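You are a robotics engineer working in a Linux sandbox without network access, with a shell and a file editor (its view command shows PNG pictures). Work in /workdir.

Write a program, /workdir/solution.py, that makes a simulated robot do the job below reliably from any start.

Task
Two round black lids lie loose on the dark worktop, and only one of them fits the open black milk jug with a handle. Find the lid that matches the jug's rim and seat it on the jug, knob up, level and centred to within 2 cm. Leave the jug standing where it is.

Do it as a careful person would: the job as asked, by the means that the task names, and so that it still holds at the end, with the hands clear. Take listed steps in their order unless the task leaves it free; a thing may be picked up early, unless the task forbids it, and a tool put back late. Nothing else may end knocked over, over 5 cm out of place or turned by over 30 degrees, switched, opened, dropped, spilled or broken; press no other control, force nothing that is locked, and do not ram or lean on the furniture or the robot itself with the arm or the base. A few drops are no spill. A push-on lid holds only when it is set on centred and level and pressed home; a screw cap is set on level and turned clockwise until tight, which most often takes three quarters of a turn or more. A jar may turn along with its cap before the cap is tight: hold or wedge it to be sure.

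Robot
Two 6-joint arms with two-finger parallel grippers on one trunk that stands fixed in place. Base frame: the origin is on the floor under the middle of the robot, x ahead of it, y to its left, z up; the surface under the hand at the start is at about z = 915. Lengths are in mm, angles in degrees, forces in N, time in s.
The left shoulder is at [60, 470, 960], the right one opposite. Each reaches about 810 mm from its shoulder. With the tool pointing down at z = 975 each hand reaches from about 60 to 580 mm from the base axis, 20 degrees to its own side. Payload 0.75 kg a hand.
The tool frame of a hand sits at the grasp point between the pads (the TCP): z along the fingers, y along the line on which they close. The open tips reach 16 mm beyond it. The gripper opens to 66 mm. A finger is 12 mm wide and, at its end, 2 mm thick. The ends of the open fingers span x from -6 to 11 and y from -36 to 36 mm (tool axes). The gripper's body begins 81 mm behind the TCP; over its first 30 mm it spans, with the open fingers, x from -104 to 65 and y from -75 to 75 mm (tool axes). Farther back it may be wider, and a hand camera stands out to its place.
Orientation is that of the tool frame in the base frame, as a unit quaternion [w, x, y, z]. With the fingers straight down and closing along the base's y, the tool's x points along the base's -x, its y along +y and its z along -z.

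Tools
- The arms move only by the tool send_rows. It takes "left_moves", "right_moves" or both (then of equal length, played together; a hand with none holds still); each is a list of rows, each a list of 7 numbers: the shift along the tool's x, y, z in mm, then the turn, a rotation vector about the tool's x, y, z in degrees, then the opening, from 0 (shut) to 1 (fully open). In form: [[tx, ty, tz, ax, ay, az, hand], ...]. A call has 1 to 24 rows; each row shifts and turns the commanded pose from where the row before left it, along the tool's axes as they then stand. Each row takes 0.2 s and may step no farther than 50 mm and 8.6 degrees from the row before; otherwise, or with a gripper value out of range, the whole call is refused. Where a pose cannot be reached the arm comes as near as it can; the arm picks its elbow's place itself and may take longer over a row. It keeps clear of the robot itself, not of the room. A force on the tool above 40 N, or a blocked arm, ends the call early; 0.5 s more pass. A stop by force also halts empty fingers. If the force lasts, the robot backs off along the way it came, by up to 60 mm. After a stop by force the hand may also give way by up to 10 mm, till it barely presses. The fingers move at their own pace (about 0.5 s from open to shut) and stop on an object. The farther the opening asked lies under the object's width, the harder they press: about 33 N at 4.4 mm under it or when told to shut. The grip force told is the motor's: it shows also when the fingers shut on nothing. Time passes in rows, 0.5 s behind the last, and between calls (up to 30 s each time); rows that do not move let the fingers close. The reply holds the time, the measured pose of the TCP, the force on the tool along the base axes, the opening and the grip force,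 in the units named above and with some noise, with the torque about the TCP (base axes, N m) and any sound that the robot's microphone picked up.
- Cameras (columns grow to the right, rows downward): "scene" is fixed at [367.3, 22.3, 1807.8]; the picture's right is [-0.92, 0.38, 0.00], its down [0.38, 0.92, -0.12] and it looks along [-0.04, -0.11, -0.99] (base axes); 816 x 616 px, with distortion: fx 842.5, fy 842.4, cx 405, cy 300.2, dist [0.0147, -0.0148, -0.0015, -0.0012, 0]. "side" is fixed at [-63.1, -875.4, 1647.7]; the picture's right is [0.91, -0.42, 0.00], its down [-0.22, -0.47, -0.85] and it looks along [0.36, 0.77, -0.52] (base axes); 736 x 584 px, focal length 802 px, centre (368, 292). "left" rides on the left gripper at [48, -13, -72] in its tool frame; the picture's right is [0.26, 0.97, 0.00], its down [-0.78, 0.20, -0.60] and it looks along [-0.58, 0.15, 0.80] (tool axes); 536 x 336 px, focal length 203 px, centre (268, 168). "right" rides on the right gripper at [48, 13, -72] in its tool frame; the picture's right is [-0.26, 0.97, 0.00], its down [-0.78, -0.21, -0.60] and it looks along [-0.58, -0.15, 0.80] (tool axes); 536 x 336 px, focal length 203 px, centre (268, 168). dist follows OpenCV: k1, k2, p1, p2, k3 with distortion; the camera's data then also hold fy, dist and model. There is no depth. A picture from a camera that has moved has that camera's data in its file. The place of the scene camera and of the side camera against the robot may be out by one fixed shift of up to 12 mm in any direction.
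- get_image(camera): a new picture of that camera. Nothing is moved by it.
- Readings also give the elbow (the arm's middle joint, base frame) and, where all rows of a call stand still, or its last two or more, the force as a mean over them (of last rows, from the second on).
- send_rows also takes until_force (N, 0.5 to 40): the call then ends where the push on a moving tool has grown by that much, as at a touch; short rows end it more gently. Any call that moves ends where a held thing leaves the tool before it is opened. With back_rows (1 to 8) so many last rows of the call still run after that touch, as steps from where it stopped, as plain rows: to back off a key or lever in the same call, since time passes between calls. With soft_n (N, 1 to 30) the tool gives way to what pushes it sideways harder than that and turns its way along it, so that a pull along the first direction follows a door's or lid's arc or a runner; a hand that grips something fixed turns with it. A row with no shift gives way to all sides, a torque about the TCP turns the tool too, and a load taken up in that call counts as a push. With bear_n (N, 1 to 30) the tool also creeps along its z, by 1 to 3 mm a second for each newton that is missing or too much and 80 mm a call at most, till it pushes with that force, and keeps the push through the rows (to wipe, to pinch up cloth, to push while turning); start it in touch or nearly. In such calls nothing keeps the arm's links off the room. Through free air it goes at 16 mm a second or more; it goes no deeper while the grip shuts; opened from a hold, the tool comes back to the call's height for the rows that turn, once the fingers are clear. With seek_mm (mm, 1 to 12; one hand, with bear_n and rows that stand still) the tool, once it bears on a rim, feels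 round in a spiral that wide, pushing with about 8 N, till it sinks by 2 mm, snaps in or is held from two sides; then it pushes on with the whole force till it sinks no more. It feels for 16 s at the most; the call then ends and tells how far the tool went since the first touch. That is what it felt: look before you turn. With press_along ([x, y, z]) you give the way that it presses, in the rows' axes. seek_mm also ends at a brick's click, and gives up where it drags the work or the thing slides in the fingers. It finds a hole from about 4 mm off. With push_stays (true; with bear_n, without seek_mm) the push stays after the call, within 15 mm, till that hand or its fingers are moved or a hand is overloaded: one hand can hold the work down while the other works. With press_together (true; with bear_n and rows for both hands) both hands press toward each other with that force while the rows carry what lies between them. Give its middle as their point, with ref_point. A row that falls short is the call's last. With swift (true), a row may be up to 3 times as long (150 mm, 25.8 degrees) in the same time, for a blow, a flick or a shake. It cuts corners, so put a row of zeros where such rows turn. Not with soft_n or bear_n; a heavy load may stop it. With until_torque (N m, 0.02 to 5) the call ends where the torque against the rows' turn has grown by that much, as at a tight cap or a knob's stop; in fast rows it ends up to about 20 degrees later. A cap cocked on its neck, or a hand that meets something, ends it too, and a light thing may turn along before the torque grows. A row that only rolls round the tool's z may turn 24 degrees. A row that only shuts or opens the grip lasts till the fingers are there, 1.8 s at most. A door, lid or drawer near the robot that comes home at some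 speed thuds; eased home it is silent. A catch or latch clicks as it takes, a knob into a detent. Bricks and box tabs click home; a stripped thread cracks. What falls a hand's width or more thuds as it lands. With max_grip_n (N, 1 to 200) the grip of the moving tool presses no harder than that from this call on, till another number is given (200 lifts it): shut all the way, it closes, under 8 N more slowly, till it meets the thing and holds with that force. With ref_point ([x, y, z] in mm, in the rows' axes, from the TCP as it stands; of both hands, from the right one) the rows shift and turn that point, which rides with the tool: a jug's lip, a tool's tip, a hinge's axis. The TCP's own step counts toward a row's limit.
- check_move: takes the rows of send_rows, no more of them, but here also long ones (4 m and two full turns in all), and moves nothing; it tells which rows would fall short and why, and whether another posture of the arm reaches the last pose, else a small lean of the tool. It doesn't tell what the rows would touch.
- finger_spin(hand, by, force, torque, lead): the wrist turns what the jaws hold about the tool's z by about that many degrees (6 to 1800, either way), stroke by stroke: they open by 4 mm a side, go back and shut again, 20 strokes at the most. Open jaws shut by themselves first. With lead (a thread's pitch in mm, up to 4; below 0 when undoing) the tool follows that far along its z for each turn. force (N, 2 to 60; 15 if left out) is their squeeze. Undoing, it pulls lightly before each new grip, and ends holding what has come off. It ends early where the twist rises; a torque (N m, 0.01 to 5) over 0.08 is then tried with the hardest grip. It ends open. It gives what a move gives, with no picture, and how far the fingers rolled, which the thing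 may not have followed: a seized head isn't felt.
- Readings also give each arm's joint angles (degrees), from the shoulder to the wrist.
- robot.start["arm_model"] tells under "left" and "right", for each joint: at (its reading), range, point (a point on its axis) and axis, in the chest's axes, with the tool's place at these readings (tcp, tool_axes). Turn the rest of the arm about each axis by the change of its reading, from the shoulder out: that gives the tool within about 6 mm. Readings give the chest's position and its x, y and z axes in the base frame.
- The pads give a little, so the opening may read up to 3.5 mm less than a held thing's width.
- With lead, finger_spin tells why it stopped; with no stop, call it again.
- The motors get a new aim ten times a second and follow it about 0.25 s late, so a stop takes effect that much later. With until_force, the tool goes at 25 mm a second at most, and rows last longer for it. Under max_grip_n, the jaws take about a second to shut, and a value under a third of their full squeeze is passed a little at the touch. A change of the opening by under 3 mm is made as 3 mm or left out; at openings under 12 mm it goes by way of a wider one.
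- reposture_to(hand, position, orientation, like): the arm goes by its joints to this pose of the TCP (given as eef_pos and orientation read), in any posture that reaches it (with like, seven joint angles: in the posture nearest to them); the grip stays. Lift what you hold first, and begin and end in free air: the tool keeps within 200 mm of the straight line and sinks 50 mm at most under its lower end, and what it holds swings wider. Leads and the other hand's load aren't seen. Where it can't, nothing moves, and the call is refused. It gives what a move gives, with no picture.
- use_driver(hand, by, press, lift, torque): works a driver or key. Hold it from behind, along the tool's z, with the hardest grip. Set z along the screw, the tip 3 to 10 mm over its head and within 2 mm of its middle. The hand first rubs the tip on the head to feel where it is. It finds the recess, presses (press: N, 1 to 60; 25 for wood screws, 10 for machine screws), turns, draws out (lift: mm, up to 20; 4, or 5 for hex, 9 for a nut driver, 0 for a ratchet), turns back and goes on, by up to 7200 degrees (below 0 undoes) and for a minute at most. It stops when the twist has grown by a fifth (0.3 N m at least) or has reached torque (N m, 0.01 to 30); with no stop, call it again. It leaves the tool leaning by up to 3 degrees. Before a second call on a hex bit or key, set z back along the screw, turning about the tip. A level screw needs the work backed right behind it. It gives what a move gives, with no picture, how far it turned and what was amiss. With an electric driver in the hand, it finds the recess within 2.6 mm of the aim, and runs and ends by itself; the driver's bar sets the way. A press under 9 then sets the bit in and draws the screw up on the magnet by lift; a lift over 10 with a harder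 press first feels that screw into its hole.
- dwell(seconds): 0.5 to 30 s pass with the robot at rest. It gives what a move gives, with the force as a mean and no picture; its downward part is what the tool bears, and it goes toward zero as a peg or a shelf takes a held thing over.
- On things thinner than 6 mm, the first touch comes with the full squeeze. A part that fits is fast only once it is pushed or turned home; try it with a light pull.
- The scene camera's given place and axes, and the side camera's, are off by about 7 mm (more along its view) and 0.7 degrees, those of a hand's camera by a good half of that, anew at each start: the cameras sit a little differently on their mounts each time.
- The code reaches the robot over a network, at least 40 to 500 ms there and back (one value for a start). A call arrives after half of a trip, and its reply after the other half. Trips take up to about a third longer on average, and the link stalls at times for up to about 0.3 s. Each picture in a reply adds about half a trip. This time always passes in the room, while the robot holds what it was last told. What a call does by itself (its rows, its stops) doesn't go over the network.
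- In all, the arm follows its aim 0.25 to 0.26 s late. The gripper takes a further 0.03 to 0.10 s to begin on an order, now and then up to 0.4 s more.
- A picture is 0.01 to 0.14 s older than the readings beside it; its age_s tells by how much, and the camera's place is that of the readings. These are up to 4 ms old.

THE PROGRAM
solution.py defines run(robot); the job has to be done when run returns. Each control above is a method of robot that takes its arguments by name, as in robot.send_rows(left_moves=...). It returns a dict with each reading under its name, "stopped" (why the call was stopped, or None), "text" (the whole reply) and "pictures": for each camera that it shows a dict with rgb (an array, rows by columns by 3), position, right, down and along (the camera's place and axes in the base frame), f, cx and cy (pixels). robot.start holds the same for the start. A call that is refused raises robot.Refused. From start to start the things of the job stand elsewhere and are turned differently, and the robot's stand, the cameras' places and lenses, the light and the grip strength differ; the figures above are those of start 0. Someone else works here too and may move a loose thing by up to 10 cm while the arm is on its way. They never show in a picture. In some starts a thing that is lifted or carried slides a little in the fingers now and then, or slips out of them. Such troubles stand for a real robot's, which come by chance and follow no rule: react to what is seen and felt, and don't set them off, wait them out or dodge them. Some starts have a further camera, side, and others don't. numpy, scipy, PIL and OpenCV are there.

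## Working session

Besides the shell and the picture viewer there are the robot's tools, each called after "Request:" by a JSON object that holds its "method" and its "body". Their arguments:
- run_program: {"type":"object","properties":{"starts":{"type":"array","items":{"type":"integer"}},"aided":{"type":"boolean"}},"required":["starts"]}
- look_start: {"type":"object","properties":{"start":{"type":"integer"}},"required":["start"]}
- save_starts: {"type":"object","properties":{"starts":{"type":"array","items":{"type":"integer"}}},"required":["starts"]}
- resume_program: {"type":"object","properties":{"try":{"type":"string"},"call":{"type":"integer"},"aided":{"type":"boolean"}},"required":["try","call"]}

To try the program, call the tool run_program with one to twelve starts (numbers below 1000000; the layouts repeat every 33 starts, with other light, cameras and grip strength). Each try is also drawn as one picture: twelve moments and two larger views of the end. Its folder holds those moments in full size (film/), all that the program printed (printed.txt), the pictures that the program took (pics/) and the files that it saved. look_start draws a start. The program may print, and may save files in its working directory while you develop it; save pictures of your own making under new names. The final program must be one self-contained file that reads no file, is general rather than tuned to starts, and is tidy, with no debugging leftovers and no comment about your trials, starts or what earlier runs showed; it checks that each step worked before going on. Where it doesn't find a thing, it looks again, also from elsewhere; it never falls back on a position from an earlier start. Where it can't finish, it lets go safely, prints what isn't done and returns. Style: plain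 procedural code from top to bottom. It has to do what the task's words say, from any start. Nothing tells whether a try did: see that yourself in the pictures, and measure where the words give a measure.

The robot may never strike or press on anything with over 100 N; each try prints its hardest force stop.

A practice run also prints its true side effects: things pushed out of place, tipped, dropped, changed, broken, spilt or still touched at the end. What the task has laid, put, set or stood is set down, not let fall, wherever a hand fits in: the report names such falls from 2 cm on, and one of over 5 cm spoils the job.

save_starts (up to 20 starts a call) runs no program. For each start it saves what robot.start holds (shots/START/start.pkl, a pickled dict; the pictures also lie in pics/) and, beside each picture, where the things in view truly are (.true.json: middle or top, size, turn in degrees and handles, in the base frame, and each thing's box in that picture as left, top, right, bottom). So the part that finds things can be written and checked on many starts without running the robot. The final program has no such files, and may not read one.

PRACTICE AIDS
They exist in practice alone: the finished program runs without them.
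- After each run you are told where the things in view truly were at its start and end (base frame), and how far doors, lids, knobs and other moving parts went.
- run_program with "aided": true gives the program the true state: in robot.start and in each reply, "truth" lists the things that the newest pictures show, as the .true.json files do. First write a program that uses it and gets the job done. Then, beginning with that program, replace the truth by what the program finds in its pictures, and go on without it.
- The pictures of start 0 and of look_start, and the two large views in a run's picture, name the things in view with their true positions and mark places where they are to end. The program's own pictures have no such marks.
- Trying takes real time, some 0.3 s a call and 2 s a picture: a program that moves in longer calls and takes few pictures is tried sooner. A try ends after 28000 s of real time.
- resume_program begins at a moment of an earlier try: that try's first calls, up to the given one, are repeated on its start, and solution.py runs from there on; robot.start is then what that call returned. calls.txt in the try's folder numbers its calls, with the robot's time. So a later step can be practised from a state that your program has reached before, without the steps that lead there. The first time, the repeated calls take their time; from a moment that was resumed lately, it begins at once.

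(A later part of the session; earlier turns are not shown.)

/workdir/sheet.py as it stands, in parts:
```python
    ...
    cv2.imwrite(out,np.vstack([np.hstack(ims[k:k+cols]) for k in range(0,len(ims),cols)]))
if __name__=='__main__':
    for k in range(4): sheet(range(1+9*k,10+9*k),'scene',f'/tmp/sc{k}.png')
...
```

```bash
cd /workdir; ls runs/003_start0 runs/003_start0/pics | head -60; head -c 9000 runs/003_start0/printed.txt
```

```text
runs/003_start0:
calls.txt
film
film.png
pics
printed.txt
solution.py

runs/003_start0/pics:
000_left.json
000_left.png
000_right.json
000_right.png
000_scene.json
000_scene.png
000_side.json
000_side.png
003_right.json
003_right.png
007_right.json
007_right.png
010_right.json
010_right.png
011_side.json
011_side.png
014_right.json
014_right.png
015_side.json
015_side.png
018_right.json
018_right.png
019_side.json
019_side.png
021_right.json
021_right.png
022_side.json
022_side.png
026_right.json
026_right.png
027_scene.json
027_scene.png
028_side.json
028_side.png
030_side.json
030_side.png
032_side.json
032_side.png
034_side.json
034_side.png
035_right.json
035_right.png
038_right.json
038_right.png
039_side.json
039_side.png
042_right.json
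042_right.png
043_side.json
043_side.png
<class 'list'> [{'name': 'frother lid', 'centre': [362.0, -175.0, 932.0], 'size': [94.0, 94.0, 34.0], 'yaw': 5.0, 'tilt': 0, 'foot_top_z': [915.0, 949.0]}, {'name': 'frother jug', 'centre': [520.0, -42.0, 970.0], 'size': [132.0, 90.0, 110.0], 'yaw': -20.0, 'tilt': 0, 'foot_top_z': [915.0, 1025.0]}, {'name': 'capsule lid', 'centre': [578.0, -200.0, 1147.0], 'handles': [[524.0, -200.0, 1147.0]], 'moves': 'turns', 'axis': [0.0, 1.0, 0.0], 'pivot': [630.0, -200.0, 1146.0], 'now': -0.0, 'shut_open': [0.0, 100.0]}, {'name': 'blender lid', 'centre': [410.0, -360.0, 934.0], 'size': [148.0, 144.0, 39.0], 'yaw': 0.0, 
 t 2.4 [ 346.7 -189.3 1092.1] z-axis tilt 33.9 F [10.0, 12.6, 6.9] gap 65.9 0.0 q [44.5, -13.1, 0.0, 104.6, -0.2, 54.7, 0.0] None []
     err [ 1.1  1.7 -6.7] [-0.8  0.7  0.2]
time: 2.4
left_eef_pos: [282.2, 71.1, 1146.9]
left_orientation: [-0.003, 0.0, 1.0, 0.006]
left_contact_force: [6.6, -12.2, 10.0]
left_torque: [0.33, 0.09, 0.04]
left_finger_gap: 65.9
left_gripper_force: 0.1
left_joint angles: [60.9, 30.9, 0.0, 26.8, 0.0, 123.0, 60.8]
left_elbow: [159.9, 291.0, 1187.0]
right_eef_pos: [346.7, -189.3, 1092.1]
right_orientation: [0.27, -0.362, 0.885, 0.11]
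right_contact_force: [10.0, 12.6, 6.9]
right_torque: [-0.33, 0.19, -0.01]
right_finger_gap: 65.9
right_gripper_force: 0.0
right_joint angles: [44.5, -13.1, 0.0, 104.6, -0.2, 54.7, 0.0]
right_elbow: [53.1, -477.0, 1265.9]
right joints allow a turn about the tool's z of: [170.0, -170.0]
chest position: [-0.2, -0.0, 960.0]
chest axes: [[1.0, 0.0, 0.0], [0.0, 1.0, 0.0], [0.0, 0.0, 1.0]]
dict_keys(['stopped', 'text', 'time', 'left_eef_pos', 'left_orientation', 'left_contact_force', 'left_torque', 'left_finger_gap', 'left_gripper_force', 'left_joint angles', 'left_elbow', 'right_eef_pos', 'right_orientation', 'right_contact_force', 'right_torque', 'right_finger_gap', 'right_gripper_force', 'right_joint angles', 'right_elbow', "right joints allow a turn about the tool's z of", 'chest position', 'chest axes', 'truth', 'pictures'])
 t 3.3 [ 346.  -191.  1096.5] z-axis tilt 34.8 F [6.2, 6.4, -1.7] gap 65.9 0.0 q [44.2, -13.9, 0.0, 104.8, 0.2, 54.3, -0.3] None []
     err [ 0.4  0.  -2.3] [-0.1  0.1  0.1]
dict_keys(['stopped', 'text', 'taken', 'truth', 'pictures']) taken
 t 4.5 [ 349.3 -188.1 1037.8] z-axis tilt 36.8 F [2.3, -1.0, 7.1] gap 65.9 0.1 q [44.3, -12.7, 0.0, 115.8, -0.1, 40.0, 0.4] None []
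     err [-0.4 -1.1 17.2] [ 1.3 -1.2 -0.4]
 t 5.3 [ 348.9 -186.7 1019.8] z-axis tilt 35.5 F [0.1, 1.8, 6.5] gap 65.9 0.0 q [44.3, -11.1, 0.0, 117.3, 0.3, 38.4, -0.4] None []
     err [-0.8  0.3 -0.8] [ 0.4 -0.3  0.2]
 t 7.2 [ 362.8 -174.8  965.2] z-axis tilt 34.8 F [0.8, 2.2, 7.6] gap 65.9 0.1 q [44.3, -3.6, 0.0, 120.1, 0.0, 28.7, -0.1] None []
     err [ 0.8  0.2 -0.8] [-0.1  0.2 -0. ]
 t 8.1 [ 362.6 -174.7  964.4] z-axis tilt 34.8 F [2.3, 1.8, 5.1] gap 65.9 0.0 q [44.3, -3.5, 0.0, 120.2, 0.0, 28.5, -0.1] None []
     err [ 0.6  0.3 -1.6] [-0.1  0.2 -0. ]
touch t 10.4 [ 362.4 -175.3  946.3] z-axis tilt 34.8 F [-2.1, -0.8, -4.0] gap 65.9 0.0 q [44.3, -1.9, 0.0, 122.3, 0.0, 24.9, -0.4] stopped in row 8 (right hand): the force on the tool changed by as much as was asked; the commanded pose now lies on the row's line, as far along as the tool got []
     err [ 0.4 -0.3 15.3] [-0.3  0.   0.3]
time: 10.4
left_eef_pos: [282.7, 70.7, 1145.4]
left_orientation: [-0.003, 0.0, 1.0, 0.006]
left_contact_force: [8.6, -15.8, 12.8]
left_torque: [0.38, 0.1, 0.0]
left_finger_gap: 65.9
left_gripper_force: 0.0
left_joint angles: [60.9, 30.9, 0.0, 27.2, 0.0, 122.7, 60.8]
left_elbow: [159.9, 291.0, 1187.0]
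right_eef_pos: [362.4, -175.3, 946.3]
right_orientation: [0.277, -0.363, 0.883, 0.112]
right_contact_force: [-2.1, -0.8, -4.0]
right_torque: [0.15, -0.48, 0.08]
right_finger_gap: 65.9
right_gripper_force: 0.0
right_joint angles: [44.3, -1.9, 0.0, 122.3, 0.0, 24.9, -0.4]
right_elbow: [95.0, -435.8, 1262.0]
right joints allow a turn about the tool's z of: [170.0, -170.0]
chest position: [-0.2, -0.0, 960.0]
chest axes: [[1.0, 0.0, 0.0], [0.0, 1.0, 0.0], [0.0, 0.0, 1.0]]
stopped in row 8 (right hand): the force on the tool changed by as much as was asked; the commanded pose now lies on the row's line, as far along as the tool got
 t 11.4 [ 361.8 -175.7  946.4] z-axis tilt 34.4 F [0.8, 1.7, -5.7] gap 65.9 0.0 q [44.3, -2.0, 0.0, 122.1, 0.0, 25.4, -0.4] None []
     err [-0.6 -0.4 -2.9] [-0.6  0.3  0.1]
shut t 12.5 [ 361.  -177.1  946.1] z-axis tilt 33.9 F [1.5, -0.2, 0.1] gap 20.8 33.3 q [44.3, -2.0, 0.0, 122.1, -0.5, 26.1, 0.9] None []
{'name': 'frother lid', 'centre': [364.0, -180.0, 932.0], 'size': [94.0, 94.0, 34.0], 'yaw': 4.0, 'tilt': 0, 'foot_top_z': [915.0, 949.0]}
 t 14.3 [ 361.2 -175.  1074.1] z-axis tilt 34.1 F [1.9, -0.4, -9.2] gap 20.8 33.3 q [44.4, -9.2, 0.0, 104.2, 0.0, 50.9, 0.2] None []
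     err [ -0.8   0.  -11.9] [-0.6  0.7 -0.1]
{'name': 'frother lid', 'centre': [362.0, -176.0, 1061.0], 'size': [94.0, 94.0, 34.0], 'yaw': 6.0, 'tilt': 0, 'foot_top_z': [1043.0, 1078.0]}
 t 16.6 [ 498.4  -35.2 1102.9] z-axis tilt 36.3 F [-14.6, -14.3, -7.8] gap 20.8 33.1 q [44.8, 32.3, 0.0, 41.8, -0.1, 69.7, 0.0] None []
     err [-1.6 -0.2 21.9] [ 0.8 -0.9  0.1]
 t 17.4 [ 500.   -33.8 1081.6] z-axis tilt 35.3 F [7.4, 8.2, 8.0] gap 20.8 32.6 q [44.8, 32.3, 0.0, 45.6, -0.1, 66.8, 0.0] None []
     err [0.  1.2 0.6] [ 0.2 -0.2  0. ]
{'name': 'frother lid', 'centre': [502.0, -36.0, 1068.0], 'size': [94.0, 94.0, 34.0], 'yaw': 7.0, 'tilt': 1, 'foot_top_z': [1049.0, 1086.0]}
 t 18.4 [ 501.   -33.  1054.4] z-axis tilt 34.4 F [19.6, 18.9, 12.6] gap 20.8 32.9 q [44.8, 32.2, 0.0, 50.6, -0.1, 62.8, 0.0] None []
     err [ 3.  -0.2 -9.2] [-0.5  0.3  0.1]
{'name': 'frother lid', 'centre': [504.0, -35.0, 1042.0], 'size': [94.0, 94.0, 34.0], 'yaw': 7.0, 'tilt': 2, 'foot_top_z': [1023.0, 1061.0]}
 t 19.3 [ 499.9  -33.  1054.5] z-axis tilt 34.3 F [17.3, 15.0, 4.4] gap 20.8 33.3 q [44.8, 32.1, 0.0, 50.7, -0.1, 62.8, 0.0] None []
     err [ 2.9  0.  -7.9] [-0.5  0.5  0.1]
{'name': 'frother lid', 'centre': [502.0, -35.0, 1041.0], 'size': [94.0, 94.0, 34.0], 'yaw': 7.0, 'tilt': 2, 'foot_top_z': [1023.0, 1060.0]}
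 t 20.4 [ 496.4  -33.2 1054. ] z-axis tilt 33.7 F [17.2, 15.4, 3.0] gap 20.8 33.1 q [45.1, 31.8, 0.0, 51.2, -0.2, 63.3, 0.4] None []
     err [-1.5 -0.2 -9.5] [-0.8  1.   0.1]
{'name': 'frother lid', 'centre': [499.0, -35.0, 1042.0], 'size': [94.0, 94.0, 34.0], 'yaw': 7.0, 'tilt': 1, 'foot_top_z': [1024.0, 1061.0]}
seat t 22.6 [ 495.7  -31.9 1049.8] z-axis tilt 36.6 F [6.8, 6.3, 4.8] gap 20.8 33.1 q [45.3, 29.4, 0.0, 57.2, -0.5, 56.9, 0.5] stopped in row 7 (right hand): the force on the tool changed by as much as was asked; the commanded pose now lies on the row's line, as far along as the tool got []
     err [-0.7  1.3 30.8] [ 1.1 -1.2  0.1]
{'name': 'frother lid', 'centre': [499.0, -34.0, 1037.0], 'size': [94.0, 94.0, 34.0], 'yaw': 8.0, 'tilt': 1, 'foot_top_z': [1019.0, 1055.0]}
open t 23.8 [ 493.8  -30.4 1050. ] z-axis tilt 36.7 F [15.4, 16.5, 10.4] gap 52.5 0.0 q [45.5, 29.3, 0.0, 57.3, -0.4, 56.7, 0.5] None []
 t 25.1 [ 469.4  -55.4 1118.3] z-axis tilt 34.8 F [-0.5, 0.0, -8.2] gap 52.8 0.0 q [45.5, 24.2, 0.0, 51.7, -0.4, 69.3, 0.5] None []
     err [  1.    0.3 -19.8] [-1.3  1.3 -0.1]
{'name': 'frother lid', 'centre': [501.0, -35.0, 1036.0], 'size': [94.0, 94.0, 34.0], 'yaw': 10.0, 'tilt': 0, 'foot_top_z': [1019.0, 1053.0]}
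```

View /workdir/runs/003_start0/film.png

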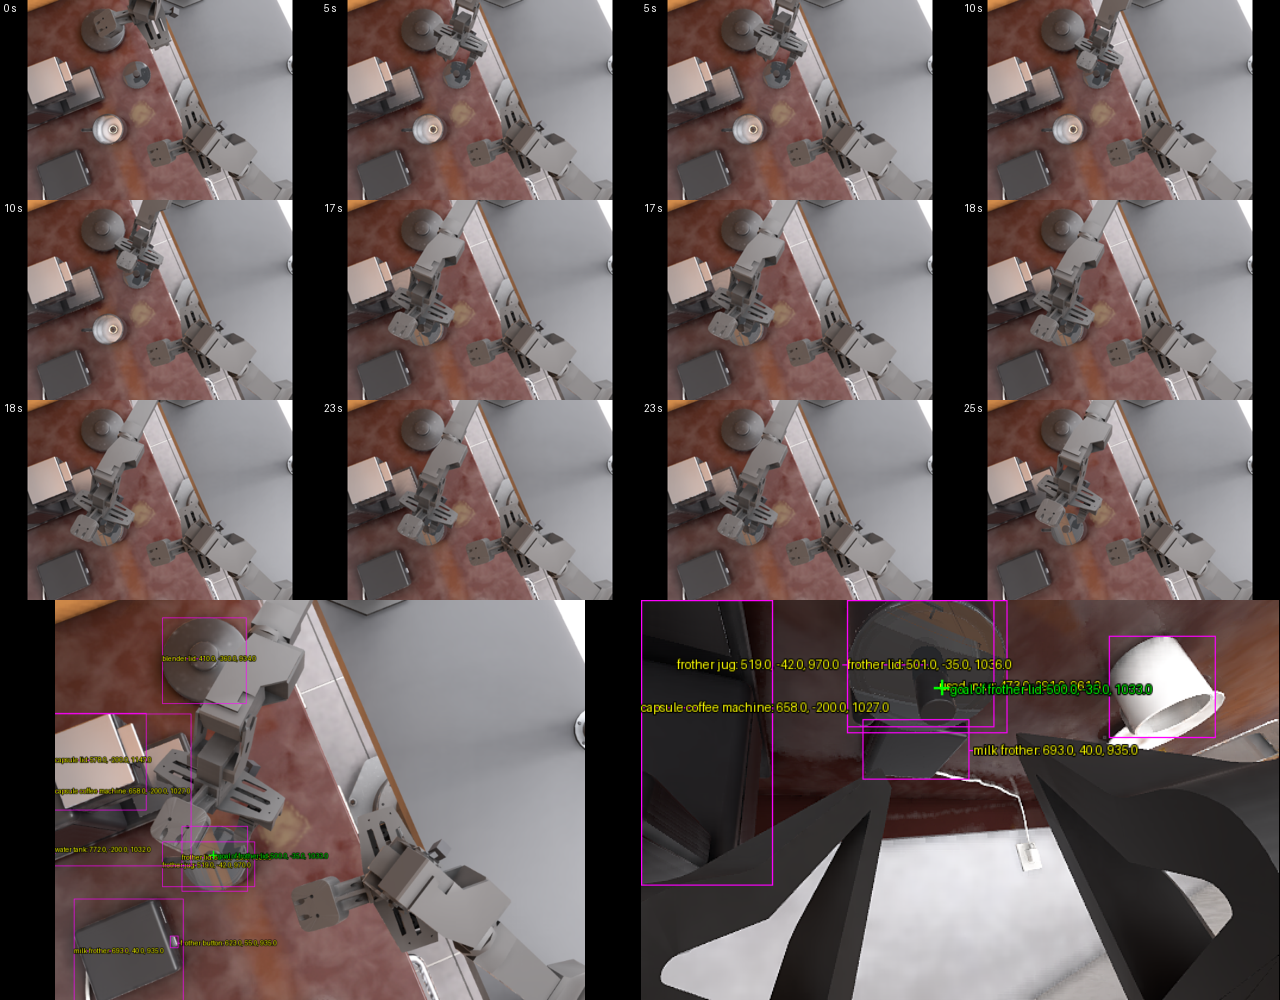

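```bash
cd /workdir; cat > dev/mont.py <<'E'
import sys,glob,os,numpy as np,cv2
def mont(files,out,cols=3,g=0.6,sc=1.0):
    ims=[]
    for f in files:
        im=cv2.imread(f); im=(255*(im/255.)**g).astype(np.uint8)
        im=cv2.resize(im,(int(536*sc),int(im.shape[0]*536*sc/im.shape[1])),interpolation=cv2.INTER_AREA if im.shape[1]>536*sc else cv2.INTER_CUBIC)
        cv2.putText(im,'/'.join(f.split('/')[-3::2])[:-4],(5,18),0,0.55,(0,255,0),2); ims.append(im)
    H=max(i.shape[0] for i in ims); ims=[np.pad(i,((0,H-i.shape[0]),(0,0),(0,0))) for i in ims]
    while len(ims)%cols: ims.append(ims[0]*0)
    cv2.imwrite(out,np.vstack([np.hstack(ims[k:k+cols]) for k in range(0,len(ims),cols)]))
if __name__=='__main__':
    mont(sys.argv[3:],sys.argv[1],int(sys.argv[2]))
E
python3 dev/mont.py /tmp/a.png 3 $(ls runs/003_start0/pics/*_right.png | tail -n +2 | head -9); cat runs/003_start0/calls.txt | head -20
```

```text
1 2.4 s send_rows
2 3.3 s send_rows
3 3.3 s get_image
4 4.5 s send_rows
5 5.3 s send_rows
6 5.4 s get_image
7 7.2 s send_rows
8 8.1 s send_rows
9 8.2 s get_image
10 8.3 s get_image
11 10.4 s send_rows
12 10.5 s get_image
13 10.6 s get_image
14 11.4 s send_rows
15 12.5 s send_rows
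16 12.6 s get_image
17 12.7 s get_image
18 14.3 s send_rows
19 14.3 s get_image
20 14.4 s get_image
```

View /tmp/a.png

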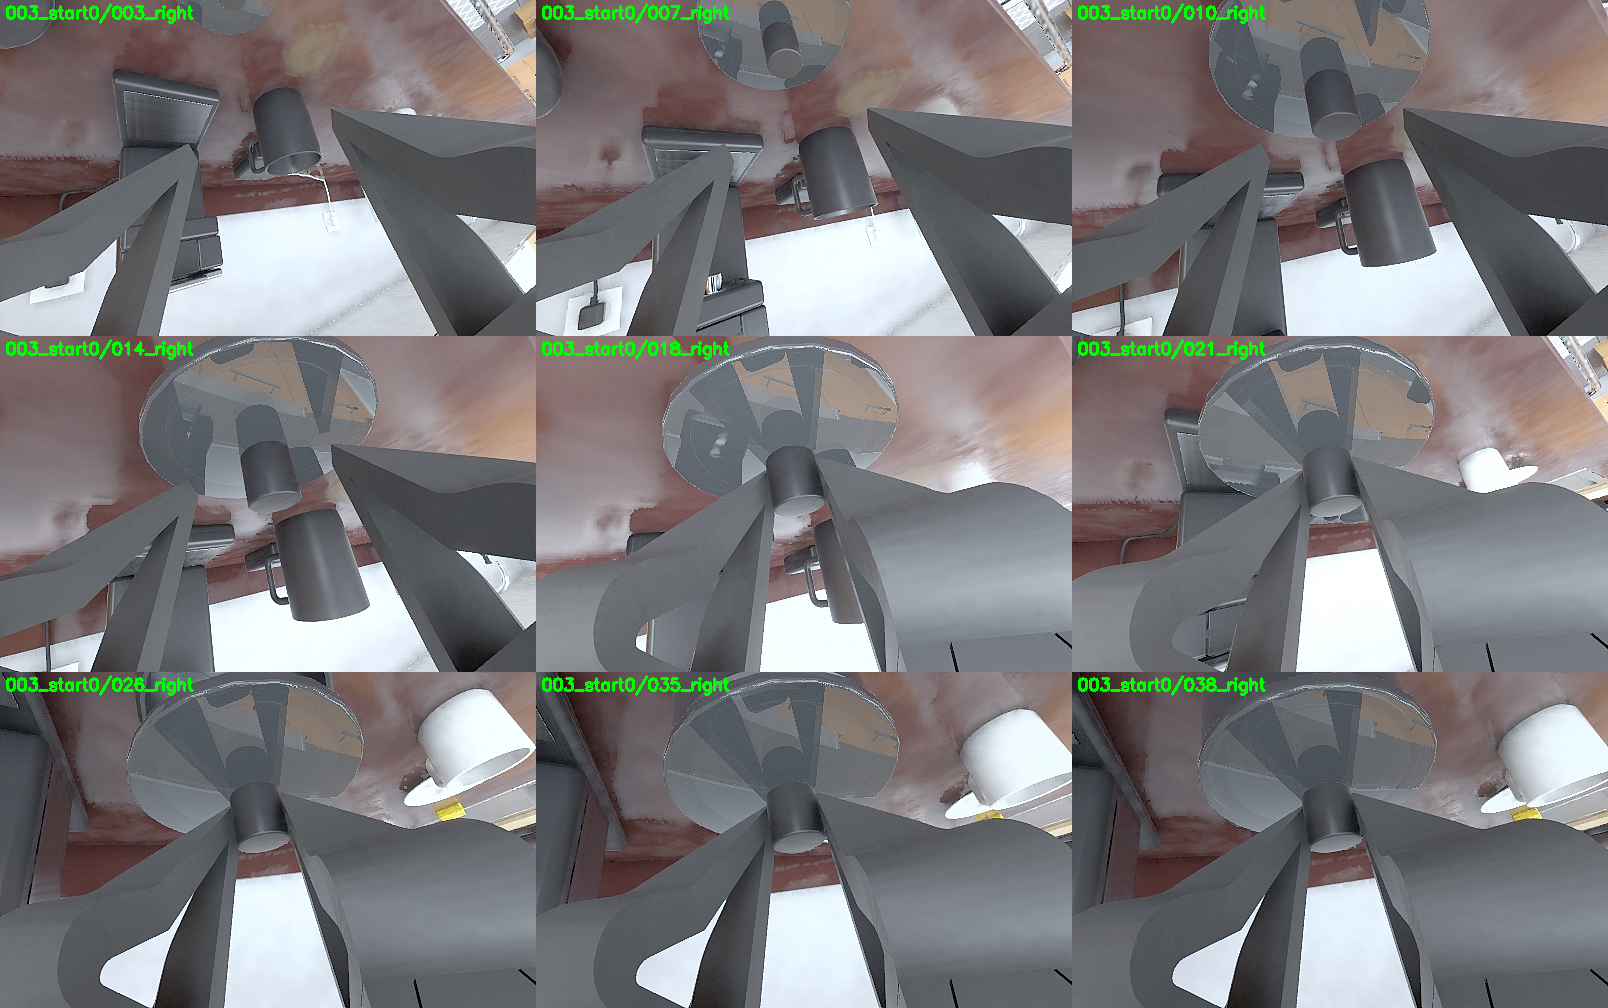

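```bash
cd /workdir; cat > dev/kin.py <<'E'
import numpy as np, pickle, json
from scipy.spatial.transform import Rotation as Rot
np.set_printoptions(precision=2,suppress=True,linewidth=200)
SH={'left':np.array([60,470,960.]),'right':np.array([60,-470,960.])}
L1,L2,L3=305.9,300.,200.
def pose(r,h):
    w,x,y,z=r[h+'_orientation']
    return np.array(r[h+'_eef_pos'],float),Rot.from_quat([x,y,z,w]).as_matrix()
def eul(s,a): return Rot.from_euler(s,a,degrees=True).as_matrix()
def toolR(az,t): return eul('ZY',[az,180-t])
def azim(h,p):
    d=np.array(p[:2])-SH[h][:2]; return np.degrees(np.arctan2(d[1],d[0]))
def ik(h,p,R):
    d=p-L3*R[:,2]-SH[h]
    e=np.arccos(np.clip((d@d-L1**2-L2**2)/(2*L1*L2),-1,1))
    a=np.arctan2(np.hypot(d[0],d[1]),d[2])-np.arctan2(L2*np.sin(e),L1+L2*np.cos(e))
    q=np.degrees([np.arctan2(d[1],d[0]),a,e])
    w=Rot.from_matrix(eul('ZY',[q[0],q[1]+q[2]]).T@R).as_euler('ZYZ',degrees=True)
    return np.r_[q,w]
def fk(h,q):
    Rf=eul('ZY',[q[0],q[1]+q[2]]); R=Rf@eul('ZYZ',q[3:])
    return SH[h]+L1*eul('ZY',q[:2])[:,2]+L2*Rf[:,2]+L3*R[:,2],R
def rows_to(p0,R0,p1,R1,g,step=30,ang=7):
    rv=Rot.from_matrix(R0.T@R1).as_rotvec(degrees=True)
    n=int(max(1,np.ceil(np.linalg.norm(p1-p0)/step),np.ceil(np.linalg.norm(rv)/ang)))
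    rows=[];R=R0
    for k in range(n):
        rows.append([*map(float,R.T@(p1-p0)/n),*map(float,rv/n),float(g)])
        R=R@Rot.from_rotvec(rv/n,degrees=True).as_matrix()
    return rows
def jac(h,q):
    p,R=fk(h,q); J=np.zeros((6,6))
    for j in range(6):
        d=np.zeros(6); d[j]=1e-3
        p1,R1=fk(h,q+d); J[:3,j]=(p1-p)/1000/np.radians(1e-3); J[3:,j]=Rot.from_matrix(R1@R.T).as_rotvec()/np.radians(1e-3)
    return J
def truth(r,name):
    for t in r['truth']:
        if t['name']==name: return t
E
cat > dev/e2.py <<'E'
def run(robot):
    r=robot.start; h='right'
    cmd=list(pose(r,h)); log=[]
    def go(p,R,tag):
        rows=rows_to(*cmd,p,R,1)
        for k in range(0,len(rows),24): r=robot.send_rows(**{h+'_moves':rows[k:k+24]})
        cmd[:]=p,R
        rec(r,tag); return r
    def rec(r,tag):
        q=ik(h,*pose(r,h)); tau=jac(h,q).T@np.r_[r[h+'_contact_force'],r[h+'_torque']]
        log.append((tag,r['time'],ik(h,*cmd),q,tau,r[h+'_joint angles'],r['stopped']))
    r=robot.send_rows(left_moves=rows_to(*pose(r,'left'),np.array([300,400,1150.]),pose(r,'left')[1],1))
    for P,t in (([380,-20,1140],35),([440,120,1130],55)):
        P=np.array(P,float); R=toolR(azim(h,P)-12,t)
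        go(P,R,'go')
        q0=ik(h,P,R); u=np.array([.15,.3,.5,.4,.4,.4])
        for k in list(range(1,8))+list(range(6,-8,-1))+list(range(-6,8)):
            go(*fk(h,q0+k*u),'st')
        for k in range(4): rec(robot.dwell(seconds=2),'dw')
        for k in list(range(6,-5,-2)): go(*fk(h,q0+k*u),'st')
        for k in range(4): rec(robot.dwell(seconds=2),'dw')
    pickle.dump(log,open('log.pkl','wb'))
E
cat dev/kin.py dev/e2.py > solution.py
```

```text
(no output)
```

Request:
{"method": "run_program", "body": {"starts": [5,18]}}

```text
start 5: the program ran to its end; ended at 116 s after 101 calls; force stops 0; side effects: none; picture: runs/004_start5/film.png
truly, at the start (base frame, mm): frother lid middle [518.0, -177.0, 932.0], turned 15.0 degrees; frother jug middle [524.0, 71.0, 970.0], turned -135.0 degrees; frother whisk middle [539.0, 86.0, 929.0], turned to 0.0 degrees (shut 0.0, open 360.0); blender lid middle [560.0, -360.0, 934.0], turned 0.0 degrees; dishwasher rinse button middle [448.0, 310.0, 830.0], slid to -0.0 (shut 0.0, open 2.0); capsule lid middle [728.0, -200.0, 1147.0], turned to -0.0 degrees (shut 0.0, open 100.0); used mug middle [623.0, 291.0, 961.0], turned 40.0 degrees
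truly, at the end (base frame, mm): frother lid middle [518.0, -177.0, 932.0], turned 15.0 degrees; frother jug middle [524.0, 71.0, 970.0], turned -135.0 degrees; frother whisk middle [539.0, 86.0, 929.0], turned to 0.0 degrees (shut 0.0, open 360.0); used mug middle [623.0, 291.0, 961.0], turned 40.0 degrees; frother button middle [773.0, 55.0, 935.0], slid to -0.0 (shut 0.0, open 2.0); capsule lid middle [728.0, -200.0, 1147.0], turned to -0.0 degrees (shut 0.0, open 100.0); used plate middle [670.0, 500.0, 927.0], turned 40.0 degrees
truly, parts that move: frother whisk turns from 0 (shut) to 360 (open) degrees: 0 at the start, 0 to 0 on the way, 0 at the end; dishwasher rinse button slides from 0 (shut) to 2 (open) mm: -0 at the start, -0 to -0 on the way, -0 at the end; capsule lid turns from 0 (shut) to 100 (open) degrees: -0 at the start, -0 to -0 on the way, -0 at the end; frother button slides from 0 (shut) to 2 (open) mm: -0 at the start, -0 to -0 on the way, -0 at the end

start 18: the program ran to its end; ended at 136 s after 101 calls; force stops 0; side effects: none; picture: runs/004_start18/film.png
truly, at the start (base frame, mm): frother lid middle [485.0, -200.0, 932.0], turned -116.0 degrees; frother jug middle [507.0, 104.0, 970.0], turned -144.0 degrees; frother whisk middle [524.0, 116.0, 929.0], turned to 0.0 degrees (shut 0.0, open 360.0); dishwasher rinse button middle [448.0, 310.0, 830.0], slid to -0.0 (shut 0.0, open 2.0); used mug middle [623.0, 291.0, 961.0], turned 40.0 degrees; blender lid middle [560.0, -360.0, 934.0], turned 0.0 degrees
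truly, at the end (base frame, mm): frother lid middle [485.0, -200.0, 932.0], turned -116.0 degrees; frother jug middle [507.0, 104.0, 970.0], turned -144.0 degrees; frother whisk middle [524.0, 116.0, 929.0], turned to 0.0 degrees (shut 0.0, open 360.0); used mug middle [623.0, 291.0, 961.0], turned 40.0 degrees; dishwasher rinse button middle [448.0, 310.0, 830.0], slid to -0.0 (shut 0.0, open 2.0); frother button middle [773.0, 55.0, 935.0], slid to -0.0 (shut 0.0, open 2.0); capsule lid middle [728.0, -200.0, 1147.0], turned to -0.0 degrees (shut 0.0, open 100.0); used plate middle [670.0, 500.0, 927.0], turned 40.0 degrees
truly, parts that move: frother whisk turns from 0 (shut) to 360 (open) degrees: 0 at the start, 0 to 0 on the way, 0 at the end; dishwasher rinse button slides from 0 (shut) to 2 (open) mm: -0 at the start, -0 to -0 on the way, -0 at the end; capsule lid turns from 0 (shut) to 100 (open) degrees: -0 at the start, -0 to -0 on the way, -0 at the end; frother button slides from 0 (shut) to 2 (open) mm: -0 at the start, -0 to -0 on the way, -0 at the end
```

```bash
cd /workdir; ls runs/004_start5; cat > /tmp/p.py <<'E'
import pickle,numpy as np
try:
    import matplotlib; matplotlib.use('Agg'); import matplotlib.pyplot as plt
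except Exception as e: print(e); plt=None
np.set_printoptions(precision=2,suppress=True,linewidth=200)
for s in (5,18):
    L=pickle.load(open(f'runs/004_start{s}/log.pkl','rb'))
    for k,(tag,t,c,q,tau,ja,st) in enumerate(L):
        if (s==5 and k<50 and (k%2==0 or tag=='dw')) or (s==18 and k>=50 and k%3==0): print(k,tag,t,'c',c-L[50*(k//50)][2],'q',q-L[50*(k//50)][2],'tau',tau[:5],st or '')
E
python3 /tmp/p.py
```

```text
calls.txt
film
film.png
log.pkl
pics
printed.txt
solution.py
No module named 'matplotlib'
0 go 5.0 c [0. 0. 0. 0. 0. 0.] q [-0.03 -0.38  0.02 -0.26  0.98  0.34] tau [-0.93  1.4   4.89 -0.07  4.12] 
2 st 6.6 c [0.3 0.6 1.  0.8 0.8 0.8] q [0.18 0.14 0.55 0.47 0.82 0.64] tau [-0.61 -2.47 -1.71 -0.45 -0.63] 
4 st 8.1 c [0.6 1.2 2.  1.6 1.6 1.6] q [0.44 0.68 1.72 1.24 1.47 1.58] tau [-0.69 -2.18 -1.95 -0.51 -0.95] 
6 st 9.9 c [0.9 1.8 3.  2.4 2.4 2.4] q [0.82 1.19 2.85 2.04 2.25 2.12] tau [-0.32 -2.36 -1.36 -0.32 -0.2 ] 
8 st 11.5 c [0.9 1.8 3.  2.4 2.4 2.4] q [0.95 1.78 3.31 2.14 2.7  2.56] tau [-0.28  0.36  2.03  0.12  1.93] 
10 st 13.1 c [0.6 1.2 2.  1.6 1.6 1.6] q [0.88 1.77 2.52 1.5  1.84 2.  ] tau [0.43 0.86 0.73 0.28 0.52] 
12 st 14.6 c [0.3 0.6 1.  0.8 0.8 0.8] q [0.51 1.8  1.16 0.89 1.3  0.75] tau [-0.24  2.61  2.33  0.19  1.02] 
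14 st 16.2 c [ 0.  0.  0.  0.  0. -0.] q [ 0.31  1.71  0.12 -0.01  0.52  0.35] tau [0.25 3.77 2.45 0.35 0.42] 
16 st 17.8 c [-0.3 -0.6 -1.  -0.8 -0.8 -0.8] q [-0.1   1.08 -0.49 -0.75 -0.47 -0.84] tau [1.27 3.69 2.05 0.51 0.24] 
18 st 19.4 c [-0.6 -1.2 -2.  -1.6 -1.6 -1.6] q [-0.37  0.45 -1.49 -1.46 -1.32 -1.35] tau [ 1.02  1.68 -1.17  0.4  -1.67] 
20 st 20.9 c [-0.9 -1.8 -3.  -2.4 -2.4 -2.4] q [-0.45  0.   -2.74 -2.76 -1.77 -1.89] tau [ 0.97  2.9   0.54  0.47 -0.78] 
22 st 22.5 c [-0.9 -1.8 -3.  -2.4 -2.4 -2.4] q [-0.7  -0.63 -2.69 -3.04 -2.25 -2.32] tau [-0.39  3.58  3.49  0.09  1.4 ] 
24 st 24.1 c [-0.6 -1.2 -2.  -1.6 -1.6 -1.6] q [-0.68 -0.63 -1.63 -1.83 -1.99 -1.86] tau [ 0.25 -1.31 -4.52 -0.34 -3.63] 
26 st 25.7 c [-0.3 -0.6 -1.  -0.8 -0.8 -0.8] q [-0.25 -0.61 -0.94 -1.36 -1.12 -0.81] tau [-0.15 -2.53 -3.38 -0.37 -2.21] 
28 st 27.3 c [ 0.  0.  0.  0.  0. -0.] q [-0.02 -0.42 -0.44 -0.32  0.26 -0.3 ] tau [-0.21 -2.06 -1.62 -0.29 -0.68] 
30 st 28.9 c [0.3 0.6 1.  0.8 0.8 0.8] q [ 0.4  -0.2   1.41  0.1   0.49  1.09] tau [-0.7  -2.65 -2.35 -0.46 -0.83] 
32 st 30.5 c [0.6 1.2 2.  1.6 1.6 1.6] q [0.61 0.56 1.94 1.12 1.48 1.54] tau [-0.25 -2.69 -2.42 -0.33 -1.  ] 
34 st 32.2 c [0.9 1.8 3.  2.4 2.4 2.4] q [0.89 1.01 3.4  1.97 2.03 2.65] tau [-0.32 -0.71  1.07 -0.07  1.08] 
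36 dw 35.6 c [1.05 2.1  3.5  2.8  2.8  2.8 ] q [1.02 1.26 3.83 2.35 2.34 2.86] tau [-0.79 -1.56 -0.92 -0.47 -0.29] 
37 dw 38.2 c [1.05 2.1  3.5  2.8  2.8  2.8 ] q [0.99 1.33 3.82 2.5  2.46 2.82] tau [-0.1  -1.76 -0.71 -0.17 -0.  ] 
38 dw 40.8 c [1.05 2.1  3.5  2.8  2.8  2.8 ] q [1.06 1.34 3.91 2.41 2.43 2.79] tau [-0.65 -1.18 -0.02 -0.31  0.4 ] 
39 dw 43.4 c [1.05 2.1  3.5  2.8  2.8  2.8 ] q [1.05 1.44 3.86 2.39 2.54 2.78] tau [-0.62 -1.36 -0.22 -0.34  0.32] 
40 st 44.2 c [0.9 1.8 3.  2.4 2.4 2.4] q [1.1  1.36 3.59 1.99 2.43 2.91] tau [-0.09  2.42  5.63  0.37  3.7 ] 
42 st 45.8 c [0.3 0.6 1.  0.8 0.8 0.8] q [0.62 1.44 1.54 0.7  1.4  1.02] tau [0.13 3.15 3.46 0.43 1.86] 
44 st 47.3 c [-0.3 -0.6 -1.  -0.8 -0.8 -0.8] q [ 0.03  1.03 -0.36 -0.8  -0.44 -0.59] tau [-0.14  3.44  1.97  0.24  0.35] 
46 dw 50.7 c [-0.6 -1.2 -2.  -1.6 -1.6 -1.6] q [-0.23  0.18 -1.32 -1.87 -1.44 -1.12] tau [0.22 3.07 1.65 0.35 0.19] 
47 dw 53.3 c [-0.6 -1.2 -2.  -1.6 -1.6 -1.6] q [-0.27  0.06 -1.32 -1.81 -1.52 -1.23] tau [-0.02  2.27  0.6   0.19 -0.43] 
48 dw 55.9 c [-0.6 -1.2 -2.  -1.6 -1.6 -1.6] q [-0.21 -0.06 -1.3  -1.98 -1.59 -1.15] tau [ 0.09  1.66 -0.24  0.15 -0.95] 
49 dw 58.5 c [-0.6 -1.2 -2.  -1.6 -1.6 -1.6] q [-0.19 -0.1  -1.37 -2.09 -1.57 -1.03] tau [ 0.47  1.86 -0.1   0.25 -0.92] 
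51 st 72.1 c [0.15 0.3  0.5  0.4  0.4  0.4 ] q [-0.19 -6.58 16.32 -0.17 -4.68  2.09] tau [ 1.19 -0.79 -4.69  0.12 -5.65] 
54 st 75.0 c [0.6 1.2 2.  1.6 1.6 1.6] q [ 0.2  -6.98 18.01  1.14 -3.96  2.93] tau [ 0.22  0.03 -1.38 -0.08 -1.86] 
57 st 78.1 c [1.05 2.1  3.5  2.8  2.8  2.8 ] q [ 0.59 -7.07 19.65  2.38 -3.14  3.98] tau [-1.16 -0.06  1.43 -0.2   1.74] 
60 st 81.2 c [0.6 1.2 2.  1.6 1.6 1.6] q [ 0.56 -6.44 17.32  1.44 -3.31  3.01] tau [ 0.75 -1.01 -1.98  0.15 -1.89] 
63 st 84.1 c [0.15 0.3  0.5  0.4  0.4  0.4 ] q [ 0.08 -6.98 16.39  0.19 -4.87  2.09] tau [0.1  4.21 3.5  0.38 1.9 ] 
66 st 87.1 c [-0.3  -1.59  1.   -0.93 -1.78 -0.51] q [-0.43 -7.72 15.5  -1.18 -6.22  1.2 ] tau [ 1.37  2.95  0.52  0.43 -1.16] 
69 st 90.3 c [-0.75 -3.98  2.5  -2.39 -4.42 -1.19] q [-0.95 -9.14 13.94 -2.69 -7.55  0.01] tau [-0.6   4.    3.36  0.26  1.98] 
72 st 93.7 c [-0.9  -4.77  3.   -2.89 -5.3  -1.4 ] q [-1.23 -9.49 13.53 -3.62 -7.94 -0.12] tau [ 1.81 -0.58 -3.35  0.19 -4.3 ] 
75 st 96.9 c [-0.45 -2.39  1.5  -1.41 -2.66 -0.75] q [-0.89 -9.59 13.87 -1.54 -6.03  0.35] tau [-1.46  2.12  3.94 -0.04  4.06] 
78 st 100.3 c [0. 0. 0. 0. 0. 0.] q [-0.43 -9.61 16.38 -0.72 -5.69  1.86] tau [-1.08  0.04  1.52 -0.28  2.  ] 
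81 st 103.2 c [0.45 0.9  1.5  1.2  1.2  1.2 ] q [ 0.03 -8.14 16.87  1.03 -4.03  2.48] tau [-0.54 -2.19 -0.72 -0.3   0.4 ] 
84 st 106.5 c [0.9 1.8 3.  2.4 2.4 2.4] q [ 0.57 -6.57 17.2   1.87 -2.09  3.67] tau [-0.23 -2.54 -1.29 -0.25 -0.11] 
87 dw 113.0 c [1.05 2.1  3.5  2.8  2.8  2.8 ] q [ 0.75 -6.12 17.56  2.52 -1.64  3.88] tau [-0.53 -0.66  0.1  -0.24  0.59] 
90 st 119.7 c [0.9 1.8 3.  2.4 2.4 2.4] q [ 0.8  -5.74 16.23  2.22 -1.39  3.69] tau [ 0.68 -1.93 -1.96  0.13 -1.32] 
93 st 122.7 c [0. 0. 0. 0. 0. 0.] q [ 0.09 -6.02 14.23 -0.39 -4.21  1.65] tau [1.15 4.8  3.16 0.7  1.1 ] 
96 dw 127.5 c [-0.6  -3.18  2.   -1.9  -3.54 -0.97] q [-0.62 -9.02 15.9  -2.4  -7.76  0.55] tau [ 0.99  1.31 -1.41  0.28 -2.62] 
99 dw 135.8 c [-0.6  -3.18  2.   -1.9  -3.54 -0.97] q [-0.66 -9.4  16.1  -2.52 -7.96  0.6 ] tau [ 1.69  1.29 -1.07  0.44 -2.22] 
```

```bash
cd /workdir; cat > dev/servo.py <<'E'
class Arm: pass
def mkarm(robot,h):
    a=Arm(); a.robot=robot; a.h=h; a.r=robot.start; a.cmd=pose(a.r,h); a.g=1.; a.bias=np.array([0,.5,0,0,0,0.]); return a
def qnow(a): return ik(a.h,*pose(a.r,a.h))
def send(a,poses,step=30,ang=7,**kw):
    rows=[]
    for p,R in poses:
        rows+=rows_to(*a.cmd,p,R,a.g,step,ang); a.cmd=(p,R)
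    for k in range(0,len(rows),24):
        a.r=a.robot.send_rows(**{a.h+'_moves':rows[k:k+24]},**kw)
        if a.r['stopped']:
            print('STOP',a.r['stopped']); a.cmd=pose(a.r,a.h); break
def up(q,d): return q-np.array([0,d,0,0,0,0])
def settle(a,p,R,tol=1.0,n=6,lift=True,tag=''):
    q=ik(a.h,np.array(p,float),R)
    qc=q+a.bias
    if lift: send(a,[fk(a.h,up(qc,3.5))])
    send(a,[fk(a.h,up(qc,.3))],step=12); qc=up(qc,.3)
    errs=[]
    for k in range(n):
        e=q-qnow(a); d=pose(a.r,a.h)[0]-p; errs.append(d.round(1).tolist())
        if np.abs(d[:2]).max()<tol and abs(d[2])<2*tol or k==n-1: break
        qc=qc+e*0.8
        if e[1]<-0.3: send(a,[fk(a.h,up(qc,3.2)),fk(a.h,qc)],step=12)
        else: send(a,[fk(a.h,qc)])
    a.bias=qc-qnow(a)
    print(tag,'settle',errs,'bias',a.bias,'q',qnow(a))
def grip(a,g):
    a.g=g; a.r=a.robot.send_rows(**{a.h+'_moves':[[0,0,0,0,0,0,g]]})
def jog(a,dq,step=30,**kw):
    send(a,[fk(a.h,ik(a.h,*a.cmd)+np.array(dq))],step=step,**kw)
E
cat > dev/e3.py <<'E'
def run(robot):
    h='right'; a=mkarm(robot,h); b=mkarm(robot,'left')
    send(b,[(np.array([280,330,1180.]),b.cmd[1])])
    def tr(tag):
        r=robot.get_image(camera='side'); l=truth(r,'frother lid'); j=truth(r,'frother jug')
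        an=np.radians(j['yaw']); jc=np.array(j['centre'][:2])-21*np.array([np.cos(an),np.sin(an)])
        print(tag,'lid',l['centre'],'tilt',l['tilt'],'jug',jc,j['tilt'],'off',l['centre'][:2]-jc,'tcp',pose(a.r,h)[0],'F',a.r[h+'_contact_force'])
        return np.array(l['centre']),jc
    lid,jug=tr('start')
    t=40; R=toolR(azim(h,lid)-10,t); K=np.array([lid[0],lid[1],946.])
    settle(a,K+[0,0,25],R)
    jog(a,[0,4,0,0,0,0],step=6); tr('down')
    grip(a,0); tr('shut')
    send(a,[(K+[0,0,150],R)])
    R=toolR(azim(h,jug),t); J=np.array([jug[0],jug[1],1066.])
    settle(a,J,R); l,jug=tr('hover')
    J=pose(a.r,h)[0]+[*(jug-l[:2]),0]; J[2]=1062
    u=np.array([np.cos(np.radians(azim(h,jug))),np.sin(np.radians(azim(h,jug))),0]); v=np.cross([0,0,1],u)
    for off in (7*v,5*v,3*v,-3*v,-5*v,4*u,-6*u,0*u):
        print('offset',off)
        settle(a,J+off-2*u,R); tr(' hover')
        jog(a,[0,1.9,0,0,0,0],step=5); tr(' down')
        if off.any(): jog(a,[0,-5,0,0,0,0])
    for k in [1]*5+[-1]*10:
        jog(a,[.3*k,0,0,0,0,0]); tr(' push')
    grip(a,.8); tr('open')
    jog(a,[0,-8,0,0,0,0]); tr('end')
E
cat dev/kin.py dev/servo.py dev/e3.py > solution.py
```

```text
(no output)
```

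Request:
{"method": "run_program", "body": {"starts": [13], "aided": true}}

```text
start 13: the program ran to its end; ended at 84 s after 113 calls; force stops 0; side effects: none; picture: runs/005_start13/film.png
truly, at the start (base frame, mm): frother lid middle [430.0, -129.0, 932.0], turned 127.0 degrees; frother jug middle [415.0, 66.0, 970.0], turned 148.0 degrees; frother whisk middle [433.0, 55.0, 929.0], turned to 0.0 degrees (shut 0.0, open 360.0); used mug middle [523.0, 291.0, 961.0], turned 40.0 degrees; capsule lid middle [628.0, -200.0, 1147.0], turned to -0.0 degrees (shut 0.0, open 100.0); blender lid middle [460.0, -360.0, 934.0], turned 0.0 degrees; dishwasher rinse button middle [348.0, 310.0, 830.0], slid to -0.0 (shut 0.0, open 2.0); dishwasher wash button middle [348.0, 360.0, 830.0], slid to -0.0 (shut 0.0, open 2.0); frother button middle [673.0, 55.0, 935.0], slid to -0.0 (shut 0.0, open 2.0)
truly, at the end (base frame, mm): frother lid middle [433.0, 53.0, 1040.0], turned 145.0 degrees; frother jug middle [418.0, 68.0, 970.0], turned 148.0 degrees; frother button middle [673.0, 55.0, 935.0], slid to -0.0 (shut 0.0, open 2.0); used mug middle [523.0, 291.0, 961.0], turned 40.0 degrees; capsule lid middle [628.0, -200.0, 1147.0], turned to -0.0 degrees (shut 0.0, open 100.0); milk frother middle [743.0, 40.0, 935.0], turned -90.0 degrees; dishwasher wash button middle [348.0, 360.0, 830.0], slid to -0.0 (shut 0.0, open 2.0); dishwasher rinse button middle [348.0, 310.0, 830.0], slid to -0.0 (shut 0.0, open 2.0); capsule coffee machine middle [708.0, -200.0, 1027.0], turned -90.0 degrees; used plate middle [570.0, 500.0, 927.0], turned 40.0 degrees; blender lid middle [460.0, -360.0, 934.0], turned 0.0 degrees
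truly, parts that move: frother whisk turns from 0 (shut) to 360 (open) degrees: 0 at the start, 0 to 0 on the way, 0 at the end; capsule lid turns from 0 (shut) to 100 (open) degrees: -0 at the start, -0 to -0 on the way, -0 at the end; dishwasher rinse button slides from 0 (shut) to 2 (open) mm: -0 at the start, -0 to -0 on the way, -0 at the end; dishwasher wash button slides from 0 (shut) to 2 (open) mm: -0 at the start, -0 to -0 on the way, -0 at the end; frother button slides from 0 (shut) to 2 (open) mm: -0 at the start, -0 to -0 on the way, -0 at the end; pot cupboard left door turns from 0 (shut) to 88 (open) degrees: 0 at the start, 0 to 0 on the way, 0 at the end
0.2, -1.4]] bias [ 0.43  0.28  0.57 -0.11 -0.93  0.24] q [54.81 45.73 36.38 -0.18 58.32  0.2 ]
 hover lid [432.0, 52.0, 1042.0] tilt 10 jug [434.61  55.56] 0 off [-2.61 -3.56] tcp [ 431.3   55.7 1060.6] F [-8.3, -14.2, -2.6]
 down lid [433.0, 55.0, 1042.0] tilt 9 jug [434.81  57.87] 2 off [-1.81 -2.87] tcp [ 432.5   58.8 1060.9] F [-13.4, -20.8, 5.0]
 push lid [433.0, 55.0, 1042.0] tilt 9 jug [434.81  57.87] 2 off [-1.81 -2.87] tcp [ 432.6   59.2 1061. ] F [-8.4, -15.1, 7.6]
 push lid [433.0, 55.0, 1042.0] tilt 9 jug [434.81  57.87] 2 off [-1.81 -2.87] tcp [ 432.2   59.8 1060.8] F [0.3, -5.1, 14.5]
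 push lid [432.0, 56.0, 1042.0] tilt 9 jug [434.81  57.87] 2 off [-2.81 -1.87] tcp [ 431.8   60.1 1060.9] F [-3.3, -12.2, 10.6]
 push lid [432.0, 57.0, 1042.0] tilt 9 jug [434.81  58.87] 2 off [-2.81 -1.87] tcp [ 431.    60.9 1061.1] F [2.6, -2.4, 15.8]
 push lid [431.0, 57.0, 1042.0] tilt 9 jug [434.81  58.87] 2 off [-3.81 -1.87] tcp [ 430.7   61.1 1061.1] F [2.2, -3.5, 15.7]
 push lid [431.0, 57.0, 1042.0] tilt 9 jug [433.81  58.87] 3 off [-2.81 -1.87] tcp [ 430.4   61.5 1061.3] F [-8.3, -15.5, 6.8]
 push lid [431.0, 58.0, 1042.0] tilt 9 jug [434.81  58.87] 3 off [-3.81 -0.87] tcp [ 430.9   62.  1061.4] F [10.5, 11.4, 22.7]
 push lid [431.0, 57.0, 1042.0] tilt 9 jug [434.81  58.87] 2 off [-3.81 -1.87] tcp [ 431.    61.8 1061.2] F [7.4, 6.1, 19.8]
 push lid [432.0, 57.0, 1042.0] tilt 9 jug [434.81  58.87] 2 off [-2.81 -1.87] tcp [ 431.8   61.3 1061. ] F [4.9, 5.6, 18.3]
 push lid [433.0, 56.0, 1042.0] tilt 9 jug [434.81  58.87] 2 off [-1.81 -2.87] tcp [ 432.3   60.4 1061. ] F [-3.7, -5.4, 12.5]
 push lid [433.0, 55.0, 1041.0] tilt 8 jug [434.81  57.87] 1 off [-1.81 -2.87] tcp [ 433.2   59.3 1060.8] F [-9.8, -13.1, 6.8]
 push lid [434.0, 55.0, 1041.0] tilt 8 jug [435.81  57.87] 1 off [-1.81 -2.87] tcp [ 434.2   58.4 1060.5] F [-5.4, -6.1, 11.0]
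 push lid [434.0, 54.0, 1041.0] tilt 8 jug [435.81  57.87] 1 off [-1.81 -3.87] tcp [ 434.5   58.  1060.3] F [-12.6, -13.1, 6.5]
 push lid [435.0, 54.0, 1041.0] tilt 8 jug [436.81  57.87] 1 off [-1.81 -3.87] tcp [ 435.6   58.1 1060.2] F [7.3, 14.7, 23.4]
 push lid [435.0, 54.0, 1041.0] tilt 8 jug [436.81  57.87] 1 off [-1.81 -3.87] tcp [ 435.8   58.  1060.2] F [-3.8, 2.0, 15.6]
open lid [435.0, 54.0, 1041.0] tilt 8 jug [435.81  57.87] 1 off [-0.81 -3.87] tcp [ 447.6   49.2 1061.6] F [-2.9, -4.7, 12.0]
end lid [433.0, 53.0, 1040.0] tilt 7 jug [435.81  56.87] 0 off [-2.81 -3.87] tcp [ 439.6   40.3 1097.6] F [8.3, 11.2, 1.4]
```

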